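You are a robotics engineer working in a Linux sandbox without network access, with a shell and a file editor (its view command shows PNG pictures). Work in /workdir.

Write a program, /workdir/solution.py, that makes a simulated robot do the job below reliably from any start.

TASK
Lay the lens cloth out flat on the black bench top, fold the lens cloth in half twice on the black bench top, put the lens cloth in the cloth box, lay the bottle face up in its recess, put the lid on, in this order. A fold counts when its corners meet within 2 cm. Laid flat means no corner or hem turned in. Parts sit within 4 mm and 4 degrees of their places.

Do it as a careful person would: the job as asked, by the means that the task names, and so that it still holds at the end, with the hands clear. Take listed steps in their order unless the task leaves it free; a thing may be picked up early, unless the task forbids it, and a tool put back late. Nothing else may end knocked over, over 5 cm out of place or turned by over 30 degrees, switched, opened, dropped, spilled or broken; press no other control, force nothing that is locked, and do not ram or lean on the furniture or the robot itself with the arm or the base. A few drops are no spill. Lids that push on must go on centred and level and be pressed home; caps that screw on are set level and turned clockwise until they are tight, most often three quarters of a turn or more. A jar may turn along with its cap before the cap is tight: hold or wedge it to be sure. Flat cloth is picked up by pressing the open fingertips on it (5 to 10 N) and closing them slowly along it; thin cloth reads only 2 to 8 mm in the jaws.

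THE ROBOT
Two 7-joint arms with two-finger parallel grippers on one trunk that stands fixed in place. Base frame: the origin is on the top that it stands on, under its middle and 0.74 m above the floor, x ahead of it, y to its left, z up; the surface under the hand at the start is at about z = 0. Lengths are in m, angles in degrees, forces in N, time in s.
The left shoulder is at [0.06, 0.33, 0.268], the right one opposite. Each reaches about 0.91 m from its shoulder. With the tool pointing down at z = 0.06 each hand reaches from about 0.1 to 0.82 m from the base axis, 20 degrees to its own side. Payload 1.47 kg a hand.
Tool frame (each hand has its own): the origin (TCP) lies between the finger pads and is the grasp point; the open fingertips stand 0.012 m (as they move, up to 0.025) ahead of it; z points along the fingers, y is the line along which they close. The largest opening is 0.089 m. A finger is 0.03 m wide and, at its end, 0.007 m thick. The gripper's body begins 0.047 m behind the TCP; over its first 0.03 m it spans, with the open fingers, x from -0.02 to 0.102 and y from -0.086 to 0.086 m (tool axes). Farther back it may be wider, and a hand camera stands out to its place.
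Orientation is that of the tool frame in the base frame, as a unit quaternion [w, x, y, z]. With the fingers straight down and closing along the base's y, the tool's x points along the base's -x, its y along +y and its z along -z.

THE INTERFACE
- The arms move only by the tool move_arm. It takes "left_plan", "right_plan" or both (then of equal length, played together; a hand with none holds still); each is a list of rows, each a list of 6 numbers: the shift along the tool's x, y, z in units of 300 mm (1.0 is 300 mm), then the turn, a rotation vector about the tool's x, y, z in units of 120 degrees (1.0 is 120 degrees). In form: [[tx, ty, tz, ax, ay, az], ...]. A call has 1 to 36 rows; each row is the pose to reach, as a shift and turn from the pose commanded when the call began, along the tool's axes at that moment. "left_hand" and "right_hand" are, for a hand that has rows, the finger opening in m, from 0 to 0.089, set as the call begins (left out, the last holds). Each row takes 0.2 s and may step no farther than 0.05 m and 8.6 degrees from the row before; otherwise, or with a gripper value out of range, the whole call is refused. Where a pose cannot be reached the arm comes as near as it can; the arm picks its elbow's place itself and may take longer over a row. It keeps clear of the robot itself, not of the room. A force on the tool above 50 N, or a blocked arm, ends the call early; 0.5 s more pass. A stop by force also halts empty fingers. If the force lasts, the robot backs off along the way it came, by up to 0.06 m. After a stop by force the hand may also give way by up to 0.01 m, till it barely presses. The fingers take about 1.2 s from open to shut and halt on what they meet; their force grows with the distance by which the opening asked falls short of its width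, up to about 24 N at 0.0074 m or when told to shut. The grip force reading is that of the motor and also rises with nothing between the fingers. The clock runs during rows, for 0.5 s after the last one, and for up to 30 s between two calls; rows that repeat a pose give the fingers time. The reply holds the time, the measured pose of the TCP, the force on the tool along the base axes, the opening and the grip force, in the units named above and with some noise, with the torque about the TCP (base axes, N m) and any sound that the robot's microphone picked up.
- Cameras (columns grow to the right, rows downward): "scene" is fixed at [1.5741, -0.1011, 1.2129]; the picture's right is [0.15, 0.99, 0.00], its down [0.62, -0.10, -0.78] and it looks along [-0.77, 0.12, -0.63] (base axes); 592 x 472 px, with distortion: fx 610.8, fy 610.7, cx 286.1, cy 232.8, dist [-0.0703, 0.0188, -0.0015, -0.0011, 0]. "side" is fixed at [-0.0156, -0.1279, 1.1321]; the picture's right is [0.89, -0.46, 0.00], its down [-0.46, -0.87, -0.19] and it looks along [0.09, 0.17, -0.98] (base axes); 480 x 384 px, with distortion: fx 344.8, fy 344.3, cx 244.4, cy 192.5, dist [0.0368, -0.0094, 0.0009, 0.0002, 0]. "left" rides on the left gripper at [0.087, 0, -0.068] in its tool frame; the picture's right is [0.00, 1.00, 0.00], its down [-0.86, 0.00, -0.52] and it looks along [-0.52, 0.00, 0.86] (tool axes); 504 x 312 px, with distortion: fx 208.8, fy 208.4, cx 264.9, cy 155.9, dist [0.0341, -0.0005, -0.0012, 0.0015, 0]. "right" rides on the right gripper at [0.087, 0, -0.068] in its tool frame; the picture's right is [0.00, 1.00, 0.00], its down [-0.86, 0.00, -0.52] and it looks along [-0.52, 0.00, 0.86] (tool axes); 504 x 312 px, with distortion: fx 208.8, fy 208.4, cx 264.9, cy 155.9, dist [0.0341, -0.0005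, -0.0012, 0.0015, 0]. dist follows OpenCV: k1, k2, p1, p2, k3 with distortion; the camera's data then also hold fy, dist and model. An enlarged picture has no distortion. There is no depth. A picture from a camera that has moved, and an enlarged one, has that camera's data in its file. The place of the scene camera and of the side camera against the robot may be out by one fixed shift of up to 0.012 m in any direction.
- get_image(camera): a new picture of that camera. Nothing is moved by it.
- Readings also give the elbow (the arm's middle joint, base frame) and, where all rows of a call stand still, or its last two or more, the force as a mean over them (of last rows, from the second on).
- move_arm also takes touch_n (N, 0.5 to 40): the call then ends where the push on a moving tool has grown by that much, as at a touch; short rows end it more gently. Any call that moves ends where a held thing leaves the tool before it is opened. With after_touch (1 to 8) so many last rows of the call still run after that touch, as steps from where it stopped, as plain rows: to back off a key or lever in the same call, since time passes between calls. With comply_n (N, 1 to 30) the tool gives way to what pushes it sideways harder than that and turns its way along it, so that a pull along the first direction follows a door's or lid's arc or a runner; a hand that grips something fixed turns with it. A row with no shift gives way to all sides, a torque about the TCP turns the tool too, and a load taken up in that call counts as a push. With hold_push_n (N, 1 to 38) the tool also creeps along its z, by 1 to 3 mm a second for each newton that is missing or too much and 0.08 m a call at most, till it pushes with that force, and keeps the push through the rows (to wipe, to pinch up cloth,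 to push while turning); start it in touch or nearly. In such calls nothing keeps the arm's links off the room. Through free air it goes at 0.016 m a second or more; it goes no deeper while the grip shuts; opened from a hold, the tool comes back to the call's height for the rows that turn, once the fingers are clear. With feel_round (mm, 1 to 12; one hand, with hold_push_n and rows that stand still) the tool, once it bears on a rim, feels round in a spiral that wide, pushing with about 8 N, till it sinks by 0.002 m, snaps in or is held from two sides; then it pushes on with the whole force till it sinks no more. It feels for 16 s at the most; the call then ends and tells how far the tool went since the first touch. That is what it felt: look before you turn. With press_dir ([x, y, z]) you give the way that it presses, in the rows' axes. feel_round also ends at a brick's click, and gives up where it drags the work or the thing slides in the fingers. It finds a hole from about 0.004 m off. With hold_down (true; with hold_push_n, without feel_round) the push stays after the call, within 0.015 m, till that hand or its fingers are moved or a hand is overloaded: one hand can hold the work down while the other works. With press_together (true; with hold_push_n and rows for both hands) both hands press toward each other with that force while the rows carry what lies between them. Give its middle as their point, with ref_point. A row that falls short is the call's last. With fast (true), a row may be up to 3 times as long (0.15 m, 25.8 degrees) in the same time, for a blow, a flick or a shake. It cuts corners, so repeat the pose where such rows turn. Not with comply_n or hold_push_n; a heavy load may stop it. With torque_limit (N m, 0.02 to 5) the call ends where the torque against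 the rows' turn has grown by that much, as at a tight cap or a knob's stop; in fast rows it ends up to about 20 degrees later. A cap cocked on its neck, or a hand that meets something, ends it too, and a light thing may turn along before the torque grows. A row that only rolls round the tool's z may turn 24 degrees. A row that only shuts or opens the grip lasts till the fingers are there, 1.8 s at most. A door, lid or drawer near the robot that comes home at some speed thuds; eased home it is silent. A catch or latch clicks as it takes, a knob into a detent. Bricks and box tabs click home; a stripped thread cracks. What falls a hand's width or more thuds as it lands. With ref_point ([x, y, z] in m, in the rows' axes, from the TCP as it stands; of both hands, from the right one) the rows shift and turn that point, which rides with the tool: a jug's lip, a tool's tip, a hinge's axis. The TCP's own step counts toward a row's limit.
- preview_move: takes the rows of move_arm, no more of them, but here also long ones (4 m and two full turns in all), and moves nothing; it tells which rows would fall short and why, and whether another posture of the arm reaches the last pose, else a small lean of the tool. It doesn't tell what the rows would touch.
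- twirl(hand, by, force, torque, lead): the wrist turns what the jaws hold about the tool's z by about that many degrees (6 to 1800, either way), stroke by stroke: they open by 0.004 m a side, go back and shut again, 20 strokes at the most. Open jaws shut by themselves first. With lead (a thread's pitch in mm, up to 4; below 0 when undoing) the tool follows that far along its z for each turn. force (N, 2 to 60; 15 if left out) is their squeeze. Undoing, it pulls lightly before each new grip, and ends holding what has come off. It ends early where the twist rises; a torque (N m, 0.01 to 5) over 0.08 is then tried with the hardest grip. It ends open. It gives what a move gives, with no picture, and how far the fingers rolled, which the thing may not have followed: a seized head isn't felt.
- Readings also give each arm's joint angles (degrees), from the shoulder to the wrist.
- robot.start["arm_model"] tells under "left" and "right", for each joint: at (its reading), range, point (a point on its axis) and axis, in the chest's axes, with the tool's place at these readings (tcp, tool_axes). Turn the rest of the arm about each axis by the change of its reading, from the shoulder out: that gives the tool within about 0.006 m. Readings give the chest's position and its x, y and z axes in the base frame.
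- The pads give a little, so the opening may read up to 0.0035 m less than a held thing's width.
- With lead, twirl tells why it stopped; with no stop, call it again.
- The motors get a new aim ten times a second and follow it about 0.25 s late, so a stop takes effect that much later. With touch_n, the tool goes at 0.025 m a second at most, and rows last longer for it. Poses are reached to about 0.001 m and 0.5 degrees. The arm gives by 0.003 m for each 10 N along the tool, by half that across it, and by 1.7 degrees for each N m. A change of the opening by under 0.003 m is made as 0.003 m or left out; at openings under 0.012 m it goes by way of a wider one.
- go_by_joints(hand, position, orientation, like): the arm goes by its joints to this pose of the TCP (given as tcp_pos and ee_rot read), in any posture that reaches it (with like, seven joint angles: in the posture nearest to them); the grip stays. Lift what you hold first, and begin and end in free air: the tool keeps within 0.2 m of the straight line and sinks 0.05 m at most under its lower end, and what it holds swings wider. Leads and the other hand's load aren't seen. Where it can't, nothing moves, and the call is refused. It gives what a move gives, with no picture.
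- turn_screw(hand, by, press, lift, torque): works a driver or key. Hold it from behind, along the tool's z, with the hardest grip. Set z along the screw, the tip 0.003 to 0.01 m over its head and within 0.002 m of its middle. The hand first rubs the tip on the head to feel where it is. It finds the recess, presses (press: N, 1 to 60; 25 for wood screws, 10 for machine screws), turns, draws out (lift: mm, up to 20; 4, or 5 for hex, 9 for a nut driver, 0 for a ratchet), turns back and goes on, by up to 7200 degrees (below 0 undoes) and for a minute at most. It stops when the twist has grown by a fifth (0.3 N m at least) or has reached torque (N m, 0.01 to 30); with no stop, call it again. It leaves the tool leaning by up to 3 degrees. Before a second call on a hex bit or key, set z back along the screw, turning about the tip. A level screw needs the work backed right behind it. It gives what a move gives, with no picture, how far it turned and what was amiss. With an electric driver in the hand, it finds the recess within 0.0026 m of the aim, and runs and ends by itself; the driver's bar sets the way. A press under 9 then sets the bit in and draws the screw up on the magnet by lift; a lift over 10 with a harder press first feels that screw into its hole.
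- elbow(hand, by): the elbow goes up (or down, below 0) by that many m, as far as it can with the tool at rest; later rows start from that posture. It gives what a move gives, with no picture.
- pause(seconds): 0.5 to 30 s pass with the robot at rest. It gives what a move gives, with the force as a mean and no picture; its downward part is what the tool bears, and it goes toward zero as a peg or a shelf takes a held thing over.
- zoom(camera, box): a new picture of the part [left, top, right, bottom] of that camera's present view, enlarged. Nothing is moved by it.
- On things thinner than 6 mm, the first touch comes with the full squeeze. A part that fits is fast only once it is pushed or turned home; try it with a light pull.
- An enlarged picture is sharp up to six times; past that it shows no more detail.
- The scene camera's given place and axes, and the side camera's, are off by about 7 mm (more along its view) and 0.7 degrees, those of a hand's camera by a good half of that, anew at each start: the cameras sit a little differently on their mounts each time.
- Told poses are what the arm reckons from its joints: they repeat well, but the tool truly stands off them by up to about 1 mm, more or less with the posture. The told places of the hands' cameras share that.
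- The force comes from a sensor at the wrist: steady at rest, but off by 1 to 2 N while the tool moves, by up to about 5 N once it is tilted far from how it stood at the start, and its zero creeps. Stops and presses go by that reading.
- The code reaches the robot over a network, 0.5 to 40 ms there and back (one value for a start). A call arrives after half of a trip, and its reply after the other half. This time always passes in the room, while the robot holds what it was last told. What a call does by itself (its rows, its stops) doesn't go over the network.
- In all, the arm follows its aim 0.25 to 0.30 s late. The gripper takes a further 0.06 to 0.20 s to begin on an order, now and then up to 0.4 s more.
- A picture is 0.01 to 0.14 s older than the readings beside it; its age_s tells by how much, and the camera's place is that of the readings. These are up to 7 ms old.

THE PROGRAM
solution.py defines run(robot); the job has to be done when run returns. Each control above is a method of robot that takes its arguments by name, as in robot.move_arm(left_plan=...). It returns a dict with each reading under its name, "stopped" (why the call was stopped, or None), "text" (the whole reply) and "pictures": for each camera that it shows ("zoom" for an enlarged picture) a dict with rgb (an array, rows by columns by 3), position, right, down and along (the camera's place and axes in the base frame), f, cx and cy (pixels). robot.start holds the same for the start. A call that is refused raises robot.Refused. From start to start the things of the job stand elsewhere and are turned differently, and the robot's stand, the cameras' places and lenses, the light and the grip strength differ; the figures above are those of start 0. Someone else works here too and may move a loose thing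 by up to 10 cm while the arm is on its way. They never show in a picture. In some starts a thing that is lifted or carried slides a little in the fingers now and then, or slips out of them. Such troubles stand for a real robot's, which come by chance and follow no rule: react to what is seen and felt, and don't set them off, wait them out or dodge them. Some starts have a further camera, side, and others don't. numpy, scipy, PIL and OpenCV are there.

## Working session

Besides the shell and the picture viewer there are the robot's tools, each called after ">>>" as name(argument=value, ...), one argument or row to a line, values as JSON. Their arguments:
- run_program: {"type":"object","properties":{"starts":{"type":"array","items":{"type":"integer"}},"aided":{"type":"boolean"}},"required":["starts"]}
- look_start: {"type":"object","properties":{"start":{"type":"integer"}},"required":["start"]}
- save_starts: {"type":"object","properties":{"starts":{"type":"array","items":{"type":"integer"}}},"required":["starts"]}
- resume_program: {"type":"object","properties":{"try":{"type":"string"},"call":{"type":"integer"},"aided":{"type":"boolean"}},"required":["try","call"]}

Start 0 reads:
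time: 0.0
left_tcp_pos: [0.4348, 0.4706, 0.3108]
left_ee_rot: [-0.001, 0.0, 1.0, 0.0]
left_force: [0.0, 0.0, 0.0]
left_torque: [0.0, 0.0, 0.0]
left_gripper_width: 0.0888
left_grip_force: 0.1
left_joint angles: [-64.4, -19.9, 37.3, 118.8, 12.2, 77.6, 148.6]
left_elbow: [0.0629, 0.2619, 0.5579]
right_tcp_pos: [0.3886, 0.05, 0.3104]
right_ee_rot: [0.0, 0.0, 1.0, 0.0]
right_force: [0.0, 0.0, 0.0]
right_torque: [0.0, 0.0, 0.0]
right_gripper_width: 0.0888
right_grip_force: 0.0
right_joint angles: [44.7, 4.5, 4.6, 98.1, -0.4, 77.4, -130.6]
right_elbow: [0.11, -0.2741, 0.5558]
chest position: [0.0001, 0.0, 0.2679]
chest axes: [[1.0, 0.0004, 0.0], [-0.0004, 1.0, 0.0], [0.0, 0.0, 1.0]]
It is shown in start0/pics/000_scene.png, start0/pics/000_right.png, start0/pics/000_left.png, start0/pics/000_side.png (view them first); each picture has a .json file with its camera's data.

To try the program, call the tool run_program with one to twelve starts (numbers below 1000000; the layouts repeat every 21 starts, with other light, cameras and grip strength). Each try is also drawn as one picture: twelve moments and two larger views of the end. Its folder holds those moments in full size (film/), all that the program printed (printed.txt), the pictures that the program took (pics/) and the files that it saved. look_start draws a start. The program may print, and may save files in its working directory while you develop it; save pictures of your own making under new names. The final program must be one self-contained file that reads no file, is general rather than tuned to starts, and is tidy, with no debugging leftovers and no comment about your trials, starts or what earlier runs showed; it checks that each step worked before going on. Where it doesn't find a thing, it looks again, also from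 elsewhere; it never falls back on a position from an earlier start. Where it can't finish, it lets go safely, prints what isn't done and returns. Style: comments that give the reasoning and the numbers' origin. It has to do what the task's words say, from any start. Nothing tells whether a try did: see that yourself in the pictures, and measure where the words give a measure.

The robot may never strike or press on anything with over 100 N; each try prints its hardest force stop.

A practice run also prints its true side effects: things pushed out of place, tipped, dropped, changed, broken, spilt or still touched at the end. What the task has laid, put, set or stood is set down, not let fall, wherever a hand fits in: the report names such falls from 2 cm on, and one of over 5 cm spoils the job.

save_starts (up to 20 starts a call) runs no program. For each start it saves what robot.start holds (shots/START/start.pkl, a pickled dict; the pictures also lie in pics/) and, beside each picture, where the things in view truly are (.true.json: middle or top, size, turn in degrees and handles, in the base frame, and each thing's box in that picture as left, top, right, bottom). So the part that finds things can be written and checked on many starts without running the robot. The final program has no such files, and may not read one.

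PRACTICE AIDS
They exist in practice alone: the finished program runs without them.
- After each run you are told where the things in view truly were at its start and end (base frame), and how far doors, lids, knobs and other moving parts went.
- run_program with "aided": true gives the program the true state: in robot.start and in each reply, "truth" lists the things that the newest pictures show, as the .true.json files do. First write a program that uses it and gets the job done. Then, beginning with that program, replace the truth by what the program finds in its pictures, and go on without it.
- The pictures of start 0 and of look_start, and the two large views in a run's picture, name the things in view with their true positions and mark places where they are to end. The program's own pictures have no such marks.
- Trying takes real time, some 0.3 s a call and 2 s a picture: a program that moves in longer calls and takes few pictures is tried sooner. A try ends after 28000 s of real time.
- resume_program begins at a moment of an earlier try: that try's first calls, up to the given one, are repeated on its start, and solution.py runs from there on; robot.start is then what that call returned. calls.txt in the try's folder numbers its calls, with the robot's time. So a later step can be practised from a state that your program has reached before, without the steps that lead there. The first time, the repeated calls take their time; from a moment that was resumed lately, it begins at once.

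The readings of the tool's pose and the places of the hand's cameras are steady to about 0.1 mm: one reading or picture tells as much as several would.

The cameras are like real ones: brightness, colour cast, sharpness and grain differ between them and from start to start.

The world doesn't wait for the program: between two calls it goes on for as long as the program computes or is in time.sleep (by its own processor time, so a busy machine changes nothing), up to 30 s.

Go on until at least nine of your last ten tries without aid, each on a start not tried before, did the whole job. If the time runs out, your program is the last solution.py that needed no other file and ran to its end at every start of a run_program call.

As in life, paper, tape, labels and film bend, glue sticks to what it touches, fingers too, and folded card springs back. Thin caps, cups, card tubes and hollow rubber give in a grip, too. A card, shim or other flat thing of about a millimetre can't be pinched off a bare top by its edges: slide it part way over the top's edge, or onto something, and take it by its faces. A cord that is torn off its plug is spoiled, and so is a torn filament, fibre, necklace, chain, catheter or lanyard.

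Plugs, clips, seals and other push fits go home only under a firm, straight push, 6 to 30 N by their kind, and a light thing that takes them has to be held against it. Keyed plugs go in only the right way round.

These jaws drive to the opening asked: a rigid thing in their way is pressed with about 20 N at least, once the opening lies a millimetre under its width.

```bash
cd /workdir; ls -laR . | head -50; cat start0/pics/*.json; nproc; free -g; python3 -V; pip list 2>/dev/null
```

```text
.:
total 16
drwxr-xr-x  4 agent agent 4096 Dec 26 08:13 .
drwxr-xr-x 22 root  root  4096 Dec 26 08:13 ..
drwxr-xr-x  2 agent agent 4096 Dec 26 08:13 pics
drwxr-xr-x  3 agent agent 4096 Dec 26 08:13 start0

./pics:
total 8
drwxr-xr-x 2 agent agent 4096 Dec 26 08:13 .
drwxr-xr-x 4 agent agent 4096 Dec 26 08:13 ..

./start0:
total 12
drwxr-xr-x 3 agent agent 4096 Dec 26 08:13 .
drwxr-xr-x 4 agent agent 4096 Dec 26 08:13 ..
drwxr-xr-x 2 agent agent 4096 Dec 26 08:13 pics

./start0/pics:
total 1012
drwxr-xr-x 2 agent agent   4096 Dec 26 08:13 .
drwxr-xr-x 3 agent agent   4096 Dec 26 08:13 ..
-rw-r--r-- 1 agent agent    274 Jan  1  1970 000_left.json
-rw-r--r-- 1 agent agent 225794 Jan  1  1970 000_left.png
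-rw-r--r-- 1 agent agent    271 Jan  1  1970 000_right.json
-rw-r--r-- 1 agent agent 177648 Jan  1  1970 000_right.png
-rw-r--r-- 1 agent agent    276 Jan  1  1970 000_scene.json
-rw-r--r-- 1 agent agent 360336 Jan  1  1970 000_scene.png
-rw-r--r-- 1 agent agent    277 Jan  1  1970 000_side.json
-rw-r--r-- 1 agent agent 240063 Jan  1  1970 000_side.png
{"position": [0.3484, 0.4711, 0.3785], "right": [-0.0011, 1.0, -0.0001], "down": [0.8572, 0.001, 0.5151], "along": [0.5151, 0.0006, -0.8572], "f": 208.8, "cx": 264.9, "cy": 155.9, "fy": 208.4, "dist": [0.0341, -0.0005, -0.0012, 0.0015, 0], "model": "radial", "age_s": 0.087}{"position": [0.3006, 0.0511, 0.3795], "right": [-0.0005, 1.0, 0.0008], "down": [0.8563, -0.0, 0.5164], "along": [0.5164, 0.001, -0.8563], "f": 208.8, "cx": 264.9, "cy": 155.9, "fy": 208.4, "dist": [0.0341, -0.0005, -0.0012, 0.0015, 0], "model": "radial", "age_s": 0.068}{"position": [1.5741, -0.1011, 1.2129], "right": [0.1545, 0.988, 0.0], "down": [0.6177, -0.0966, -0.7804], "along": [-0.771, 0.1206, -0.6253], "f": 610.8, "cx": 286.1, "cy": 232.8, "fy": 610.7, "dist": [-0.0703, 0.0188, -0.0015, -0.0011, 0], "model": "radial", "age_s": 0.093}{"position": [-0.0156, -0.1279, 1.1321], "right": [0.8854, -0.4648, 0.0], "down": [-0.4564, -0.8695, -0.1888], "along": [0.0877, 0.1671, -0.982], "f": 344.8, "cx": 244.4, "cy": 192.5, "fy": 344.3, "dist": [0.0368, -0.0094, 0.0009, 0.0002, 0], "model": "radial", "age_s": 0.064}2
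               total        used        free      shared  buff/cache   available
Mem:               3           0           3           0           0           3
Swap:              0           0           0
Python 3.13.15
```

View /workdir/start0/pics/000_scene.png

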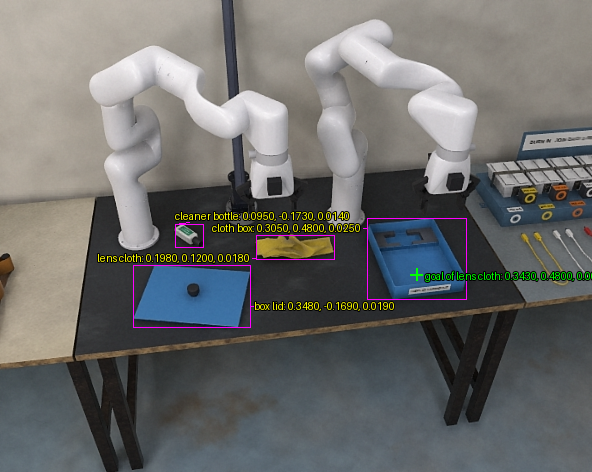

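View /workdir/start0/pics/000_side.png

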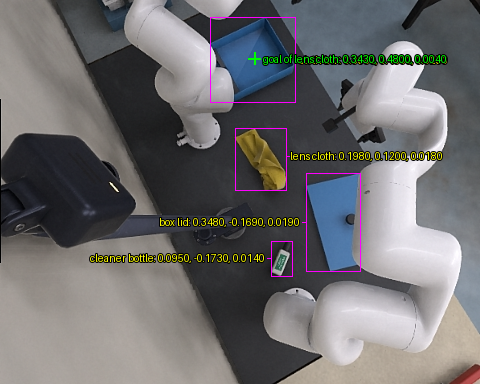

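View /workdir/start0/pics/000_left.png

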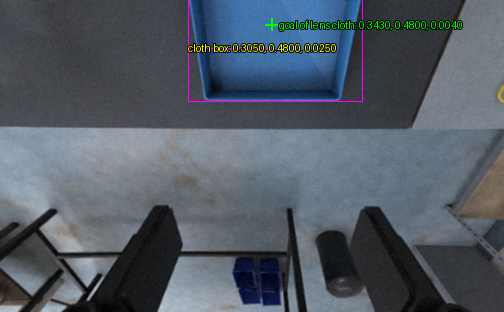

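View /workdir/start0/pics/000_right.png

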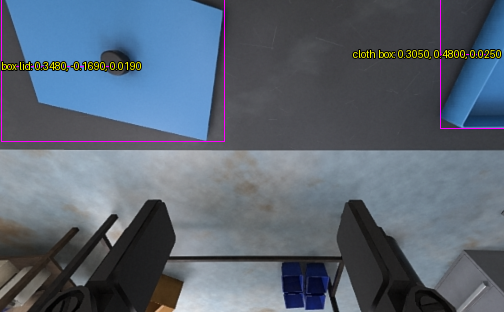

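>>> save_starts(
  starts=[0,1,2,3,4,5,6,7,8,9,10,11,12,13,14,15,16,17,18,19],
)

```text
shots/0: start.pkl, pics/000_scene.true.json, pics/000_right.true.json, pics/000_left.true.json, pics/000_side.true.json
shots/1: start.pkl, pics/000_scene.true.json, pics/000_right.true.json, pics/000_left.true.json, pics/000_side.true.json
shots/2: start.pkl, pics/000_scene.true.json, pics/000_right.true.json, pics/000_left.true.json, pics/000_side.true.json
shots/3: start.pkl, pics/000_scene.true.json, pics/000_right.true.json, pics/000_left.true.json, pics/000_side.true.json
shots/4: start.pkl, pics/000_scene.true.json, pics/000_right.true.json, pics/000_left.true.json, pics/000_side.true.json
shots/5: start.pkl, pics/000_scene.true.json, pics/000_right.true.json, pics/000_left.true.json, pics/000_side.true.json
shots/6: start.pkl, pics/000_scene.true.json, pics/000_right.true.json, pics/000_left.true.json, pics/000_side.true.json
shots/7: start.pkl, pics/000_scene.true.json, pics/000_right.true.json, pics/000_left.true.json, pics/000_side.true.json
shots/8: start.pkl, pics/000_scene.true.json, pics/000_right.true.json, pics/000_left.true.json, pics/000_side.true.json
shots/9: start.pkl, pics/000_scene.true.json, pics/000_right.true.json, pics/000_left.true.json, pics/000_side.true.json
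shots/10: start.pkl, pics/000_scene.true.json, pics/000_right.true.json, pics/000_left.true.json, pics/000_side.true.json
shots/11: start.pkl, pics/000_scene.true.json, pics/000_right.true.json, pics/000_left.true.json, pics/000_side.true.json
shots/12: start.pkl, pics/000_scene.true.json, pics/000_right.true.json, pics/000_left.true.json, pics/000_side.true.json
shots/13: start.pkl, pics/000_scene.true.json, pics/000_right.true.json, pics/000_left.true.json, pics/000_side.true.json
shots/14: start.pkl, pics/000_scene.true.json, pics/000_right.true.json, pics/000_left.true.json, pics/000_side.true.json
shots/15: start.pkl, pics/000_scene.true.json, pics/000_right.true.json, pics/000_left.true.json, pics/000_side.true.json
shots/16: start.pkl, pics/000_scene.true.json, pics/000_right.true.json, pics/000_left.true.json, pics/000_side.true.json
shots/17: start.pkl, pics/000_scene.true.json, pics/000_right.true.json, pics/000_left.true.json, pics/000_side.true.json
shots/18: start.pkl, pics/000_scene.true.json, pics/000_right.true.json, pics/000_left.true.json, pics/000_side.true.json
shots/19: start.pkl, pics/000_scene.true.json, pics/000_right.true.json, pics/000_left.true.json, pics/000_side.true.json
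```

>>> save_starts(
  starts=[20],
)

```text
shots/20: start.pkl, pics/000_scene.true.json, pics/000_right.true.json, pics/000_left.true.json, pics/000_side.true.json
```

```bash
cd /workdir; ls shots/0/pics; python3 -c "
import json
print(json.dumps(json.load(open('shots/0/pics/000_scene.true.json')),indent=0)[:6000].replace('\n',' '))
import pickle
s=pickle.load(open('shots/0/start.pkl','rb'))
for k,v in s.items():
    if k=='pictures':
        for c,p in v.items(): print(c,{a:(b if a!='rgb' else b.shape) for a,b in p.items()})
    else: print(k,v)
"; python3 -c "import numpy,scipy,cv2,PIL; print(numpy.__version__,scipy.__version__,cv2.__version__,PIL.__version__)"; python3 -c "import matplotlib"; python3 -c "import mujoco"; python3 -c "import sklearn"; python3 -c "import torch"; which gcc g++ cc
```

```text
000_left.json
000_left.png
000_left.true.json
000_right.json
000_right.png
000_right.true.json
000_scene.json
000_scene.png
000_scene.true.json
000_side.json
000_side.png
000_side.true.json
{ "time_s": 0.0, "things": [ { "name": "lens cloth", "centre": [ 0.198, 0.12, 0.018 ], "corners": [ [ 0.149, 0.259, 0.001 ], [ 0.153, 0.047, 0.005 ], [ 0.222, 0.034, 0.022 ], [ 0.225, 0.254, 0.005 ] ], "top_z": 0.051, "own_corners": [ [ 0.213, 0.042, 0.001 ], [ 0.172, 0.126, 0.001 ], [ 0.149, 0.259, 0.001 ], [ 0.158, 0.145, 0.028 ] ], "lies_open": 0.19, "box": [ 256, 235, 334, 259 ] }, { "name": "black bench top", "top": [ 0.165, 0.13, 0.0 ], "size": [ 1.21, 0.69 ], "yaw": 90.0 }, { "name": "cloth box", "top": [ 0.343, 0.48, 0.004 ], "size": [ 0.2, 0.196 ], "yaw": 90.0 }, { "name": "cleaner bottle", "centre": [ 0.095, -0.173, 0.014 ], "size": [ 0.108, 0.034, 0.028 ], "yaw": 38.0, "tilt": 0, "foot_top_z": [ 0.0, 0.028 ], "box": [ 175, 224, 203, 247 ] }, { "name": "box lid",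 "centre": [ 0.348, -0.169, 0.019 ], "size": [ 0.214, 0.284, 0.038 ], "yaw": 165.0, "tilt": 0, "foot_top_z": [ 0.0, 0.038 ], "box": [ 133, 265, 250, 327 ] }, { "name": "cloth box", "centre": [ 0.305, 0.48, 0.025 ], "size": [ 0.21, 0.28, 0.05 ], "yaw": 90.0, "tilt": 0, "foot_top_z": [ 0.0, 0.05 ], "box": [ 367, 218, 466, 299 ] } ] }
stopped None
text time: 0.0
left_tcp_pos: [0.4348, 0.4706, 0.3108]
left_ee_rot: [-0.001, 0.0, 1.0, 0.0]
left_force: [0.0, 0.0, 0.0]
left_torque: [0.0, 0.0, 0.0]
left_gripper_width: 0.0888
left_grip_force: 0.1
left_joint angles: [-64.4, -19.9, 37.3, 118.8, 12.2, 77.6, 148.6]
left_elbow: [0.0629, 0.2619, 0.5579]
right_tcp_pos: [0.3886, 0.05, 0.3104]
right_ee_rot: [0.0, 0.0, 1.0, 0.0]
right_force: [0.0, 0.0, 0.0]
right_torque: [0.0, 0.0, 0.0]
right_gripper_width: 0.0888
right_grip_force: 0.0
right_joint angles: [44.7, 4.5, 4.6, 98.1, -0.4, 77.4, -130.6]
right_elbow: [0.11, -0.2741, 0.5558]
chest position: [0.0001, 0.0, 0.2679]
chest axes: [[1.0, 0.0004, 0.0], [-0.0004, 1.0, 0.0], [0.0, 0.0, 1.0]]
time 0.0
left_tcp_pos [0.4348, 0.4706, 0.3108]
left_ee_rot [-0.001, 0.0, 1.0, 0.0]
left_force [0.0, 0.0, 0.0]
left_torque [0.0, 0.0, 0.0]
left_gripper_width 0.0888
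left_grip_force 0.1
left_joint angles [-64.4, -19.9, 37.3, 118.8, 12.2, 77.6, 148.6]
left_elbow [0.0629, 0.2619, 0.5579]
right_tcp_pos [0.3886, 0.05, 0.3104]
right_ee_rot [0.0, 0.0, 1.0, 0.0]
right_force [0.0, 0.0, 0.0]
right_torque [0.0, 0.0, 0.0]
right_gripper_width 0.0888
right_grip_force 0.0
right_joint angles [44.7, 4.5, 4.6, 98.1, -0.4, 77.4, -130.6]
right_elbow [0.11, -0.2741, 0.5558]
chest position [0.0001, 0.0, 0.2679]
chest axes [[1.0, 0.0004, 0.0], [-0.0004, 1.0, 0.0], [0.0, 0.0, 1.0]]
scene {'position': array([ 1.5741, -0.1011,  1.2129]), 'right': array([0.1545, 0.988 , 0.    ]), 'down': array([ 0.6177, -0.0966, -0.7804]), 'along': array([-0.771 ,  0.1206, -0.6253]), 'f': 610.8, 'cx': 286.1, 'cy': 232.8, 'fy': 610.7, 'dist': array([-0.0703,  0.0188, -0.0015, -0.0011,  0.    ]), 'model': 'radial', 'age_s': 0.093, 'rgb': (472, 592, 3)}
right {'position': array([0.3006, 0.0511, 0.3795]), 'right': array([-5.e-04,  1.e+00,  8.e-04]), 'down': array([ 0.8563, -0.    ,  0.5164]), 'along': array([ 0.5164,  0.001 , -0.8563]), 'f': 208.8, 'cx': 264.9, 'cy': 155.9, 'fy': 208.4, 'dist': array([ 0.0341, -0.0005, -0.0012,  0.0015,  0.    ]), 'model': 'radial', 'age_s': 0.068, 'rgb': (312, 504, 3)}
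left {'position': array([0.3484, 0.4711, 0.3785]), 'right': array([-1.1e-03,  1.0e+00, -1.0e-04]), 'down': array([0.8572, 0.001 , 0.5151]), 'along': array([ 5.151e-01,  6.000e-04, -8.572e-01]), 'f': 208.8, 'cx': 264.9, 'cy': 155.9, 'fy': 208.4, 'dist': array([ 0.0341, -0.0005, -0.0012,  0.0015,  0.    ]), 'model': 'radial', 'age_s': 0.087, 'rgb': (312, 504, 3)}
side {'position': array([-0.0156, -0.1279,  1.1321]), 'right': array([ 0.8854, -0.4648,  0.    ]), 'down': array([-0.4564, -0.8695, -0.1888]), 'along': array([ 0.0877,  0.1671, -0.982 ]), 'f': 344.8, 'cx': 244.4, 'cy': 192.5, 'fy': 344.3, 'dist': array([ 0.0368, -0.0094,  0.0009,  0.0002,  0.    ]), 'model': 'radial', 'age_s': 0.064, 'rgb': (384, 480, 3)}
arm_model {'left': {'at': [-64.41, -19.86, 37.33, 118.78, 12.17, 77.58, 148.59], 'range': [[-175.0, 175.0], [-116.0, 118.0], [-175.0, 175.0], [-3.0, 181.0], [-175.0, 175.0], [-95.0, 178.0], [-175.0, 175.0]], 'point': [[0.06, 0.33, 0.0], [0.06, 0.33, 0.0], [0.017, 0.2402, 0.2756], [0.0627, 0.2619, 0.2898], [0.3705, 0.4309, 0.2897], [0.3705, 0.4309, 0.2897], [0.4352, 0.4705, 0.1926]], 'axis': [[0.0, 0.0, -1.0], [-0.9019, 0.4319, 0.0], [0.1467, 0.3063, -0.9406], [-0.4709, 0.8578, 0.206], [-0.833, -0.5092, 0.2162], [-0.5215, 0.8532, 0.0002], [0.0011, 0.0005, 1.0]], 'slides': [False, False, False, False, False, False, False], 'tcp': [0.4351, 0.4704, 0.0428], 'tool_axes': [[-1.0, -0.0004, 0.0011], [-0.0004, 1.0, -0.0005], [-0.0011, -0.0005, -1.0]]}, 'right': {'at': [44.72, 4.46, 4.64, 98.12, -0.38, 77.39, -130.57], 'range': [[-175.0, 175.0], [-116.0, 118.0], [-175.0, 175.0], [-3.0, 181.0], [-175.0, 175.0], [-95.0, 178.0], [-175.0, 175.0]], 'point': [[0.06, -0.33, 0.0], [0.06, -0.33, 0.0], [0.0762, -0.314, 0.2921], [0.1103, -0.2742, 0.2881], [0.3391, -0.0078, 0.2892], [0.3391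, -0.0078, 0.2892], [0.3886, 0.0499, 0.1922]], 'axis': [[0.0, 0.0, 1.0], [-0.7036, 0.7106, 0.0], [0.0553, 0.0548, 0.997], [-0.7586, 0.6515, 0.0063], [0.6349, 0.7413, -0.2177], [-0.7595, 0.6505, -0.0002], [0.0005, 0.0004, -1.0]], 'slides': [False, False, False, False, False, False, False], 'tcp': [0.3887, 0.05, 0.0424], 'tool_axes': [[-1.0, 0.0, -0.0005], [0.0, 1.0, 0.0004], [0.0005, 0.0004, -1.0]]}}
2.3.5 1.16.1 4.12.0 12.3.0Traceback (most recent call last):
  File "<string>", line 1, in <module>
    import matplotlib
ModuleNotFoundError: No module named 'matplotlib'
Traceback (most recent call last):
  File "<string>", line 1, in <module>
    import sklearn
ModuleNotFoundError: No module named 'sklearn'
Traceback (most recent call last):
  File "<string>", line 1, in <module>
    import torch
ModuleNotFoundError: No module named 'torch'
which: no gcc in (/usr/local/sbin:/usr/local/bin:/usr/sbin:/usr/bin:/sbin:/bin)
which: no g++ in (/usr/local/sbin:/usr/local/bin:/usr/sbin:/usr/bin:/sbin:/bin)
which: no cc in (/usr/local/sbin:/usr/local/bin:/usr/sbin:/usr/bin:/sbin:/bin)
```

```bash
cd /workdir; mkdir -p dev tmp; python3 -c "
import json,pickle,numpy as np,cv2
ims=[]
for i in range(21):
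    s=pickle.load(open(f'shots/{i}/start.pkl','rb'))
    im=s['pictures']['scene']['rgb'].copy()
    print(i,im.shape,s['pictures']['scene']['position'],s['pictures']['scene']['f'],list(s['pictures']), s['pictures']['left']['rgb'].shape,s['pictures']['left']['f'])
    im=cv2.resize(im,(592,472))
    cv2.putText(im,str(i),(10,30),0,1,(255,0,0),2)
    ims.append(im)
while len(ims)%6: ims.append(ims[0]*0)
for k in range(0,len(ims),6):
    m=np.vstack([np.hstack(ims[k:k+3]),np.hstack(ims[k+3:k+6])])
    cv2.imwrite(f'tmp/m{k//6}.png',m[:,:,::-1])
"
```

```text
0 (472, 592, 3) [ 1.5741 -0.1011  1.2129] 610.8 ['scene', 'right', 'left', 'side'] (312, 504, 3) 208.8
1 (472, 592, 3) [0.954  0.1441 0.8283] 448.5 ['scene', 'right', 'left', 'side'] (312, 504, 3) 208.8
2 (472, 592, 3) [0.8384 0.237  0.9238] 461.4 ['scene', 'right', 'left', 'side'] (312, 504, 3) 208.8
3 (472, 592, 3) [ 0.9363 -0.4364  0.8056] 432.6 ['scene', 'right', 'left', 'side'] (312, 504, 3) 208.8
4 (472, 592, 3) [ 1.0179 -0.2603  1.1632] 610.8 ['scene', 'right', 'left', 'side'] (312, 504, 3) 208.8
5 (472, 592, 3) [ 1.0449 -0.2123  0.7293] 464.8 ['scene', 'right', 'left', 'side'] (312, 504, 3) 208.8
6 (472, 592, 3) [1.7058 0.4919 0.999 ] 610.8 ['scene', 'right', 'left', 'side'] (312, 504, 3) 208.8
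7 (472, 592, 3) [ 0.9998 -1.249   1.3903] 610.8 ['scene', 'right', 'left', 'side'] (312, 504, 3) 208.8
8 (472, 592, 3) [ 1.4387 -0.2636  1.2765] 610.8 ['scene', 'right', 'left', 'side'] (312, 504, 3) 208.8
9 (472, 592, 3) [ 0.6423 -0.7974  0.8423] 456.9 ['scene', 'right', 'left', 'side'] (312, 504, 3) 208.8
10 (472, 592, 3) [ 0.551  -1.074   1.0895] 548.2 ['scene', 'right', 'left', 'side'] (312, 504, 3) 208.8
11 (472, 592, 3) [ 0.9422 -0.131   0.8195] 477.5 ['scene', 'right', 'left', 'side'] (312, 504, 3) 208.8
12 (472, 592, 3) [0.9417 0.2343 0.7758] 447.0 ['scene', 'right', 'left', 'side'] (312, 504, 3) 208.8
13 (472, 592, 3) [ 0.9774 -0.4675  0.7879] 408.5 ['scene', 'right', 'left', 'side'] (312, 504, 3) 208.8
14 (472, 592, 3) [1.0937 0.5531 1.0024] 610.8 ['scene', 'right', 'left', 'side'] (312, 504, 3) 208.8
15 (472, 592, 3) [ 0.8889 -0.4193  0.8079] 413.9 ['scene', 'right', 'left', 'side'] (312, 504, 3) 208.8
16 (472, 592, 3) [ 0.8731 -0.3192  0.7457] 474.4 ['scene', 'right', 'left', 'side'] (312, 504, 3) 208.8
17 (472, 592, 3) [1.1384 0.0024 1.0202] 610.8 ['scene', 'right', 'left', 'side'] (312, 504, 3) 208.8
18 (472, 592, 3) [ 0.471  -0.9554  0.8834] 375.2 ['scene', 'right', 'left', 'side'] (312, 504, 3) 208.8
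19 (472, 592, 3) [0.9216 0.0471 0.8429] 433.8 ['scene', 'right', 'left', 'side'] (312, 504, 3) 208.8
20 (472, 592, 3) [ 1.0753 -0.5392  0.6927] 470.7 ['scene', 'right', 'left', 'side'] (312, 504, 3) 208.8
```

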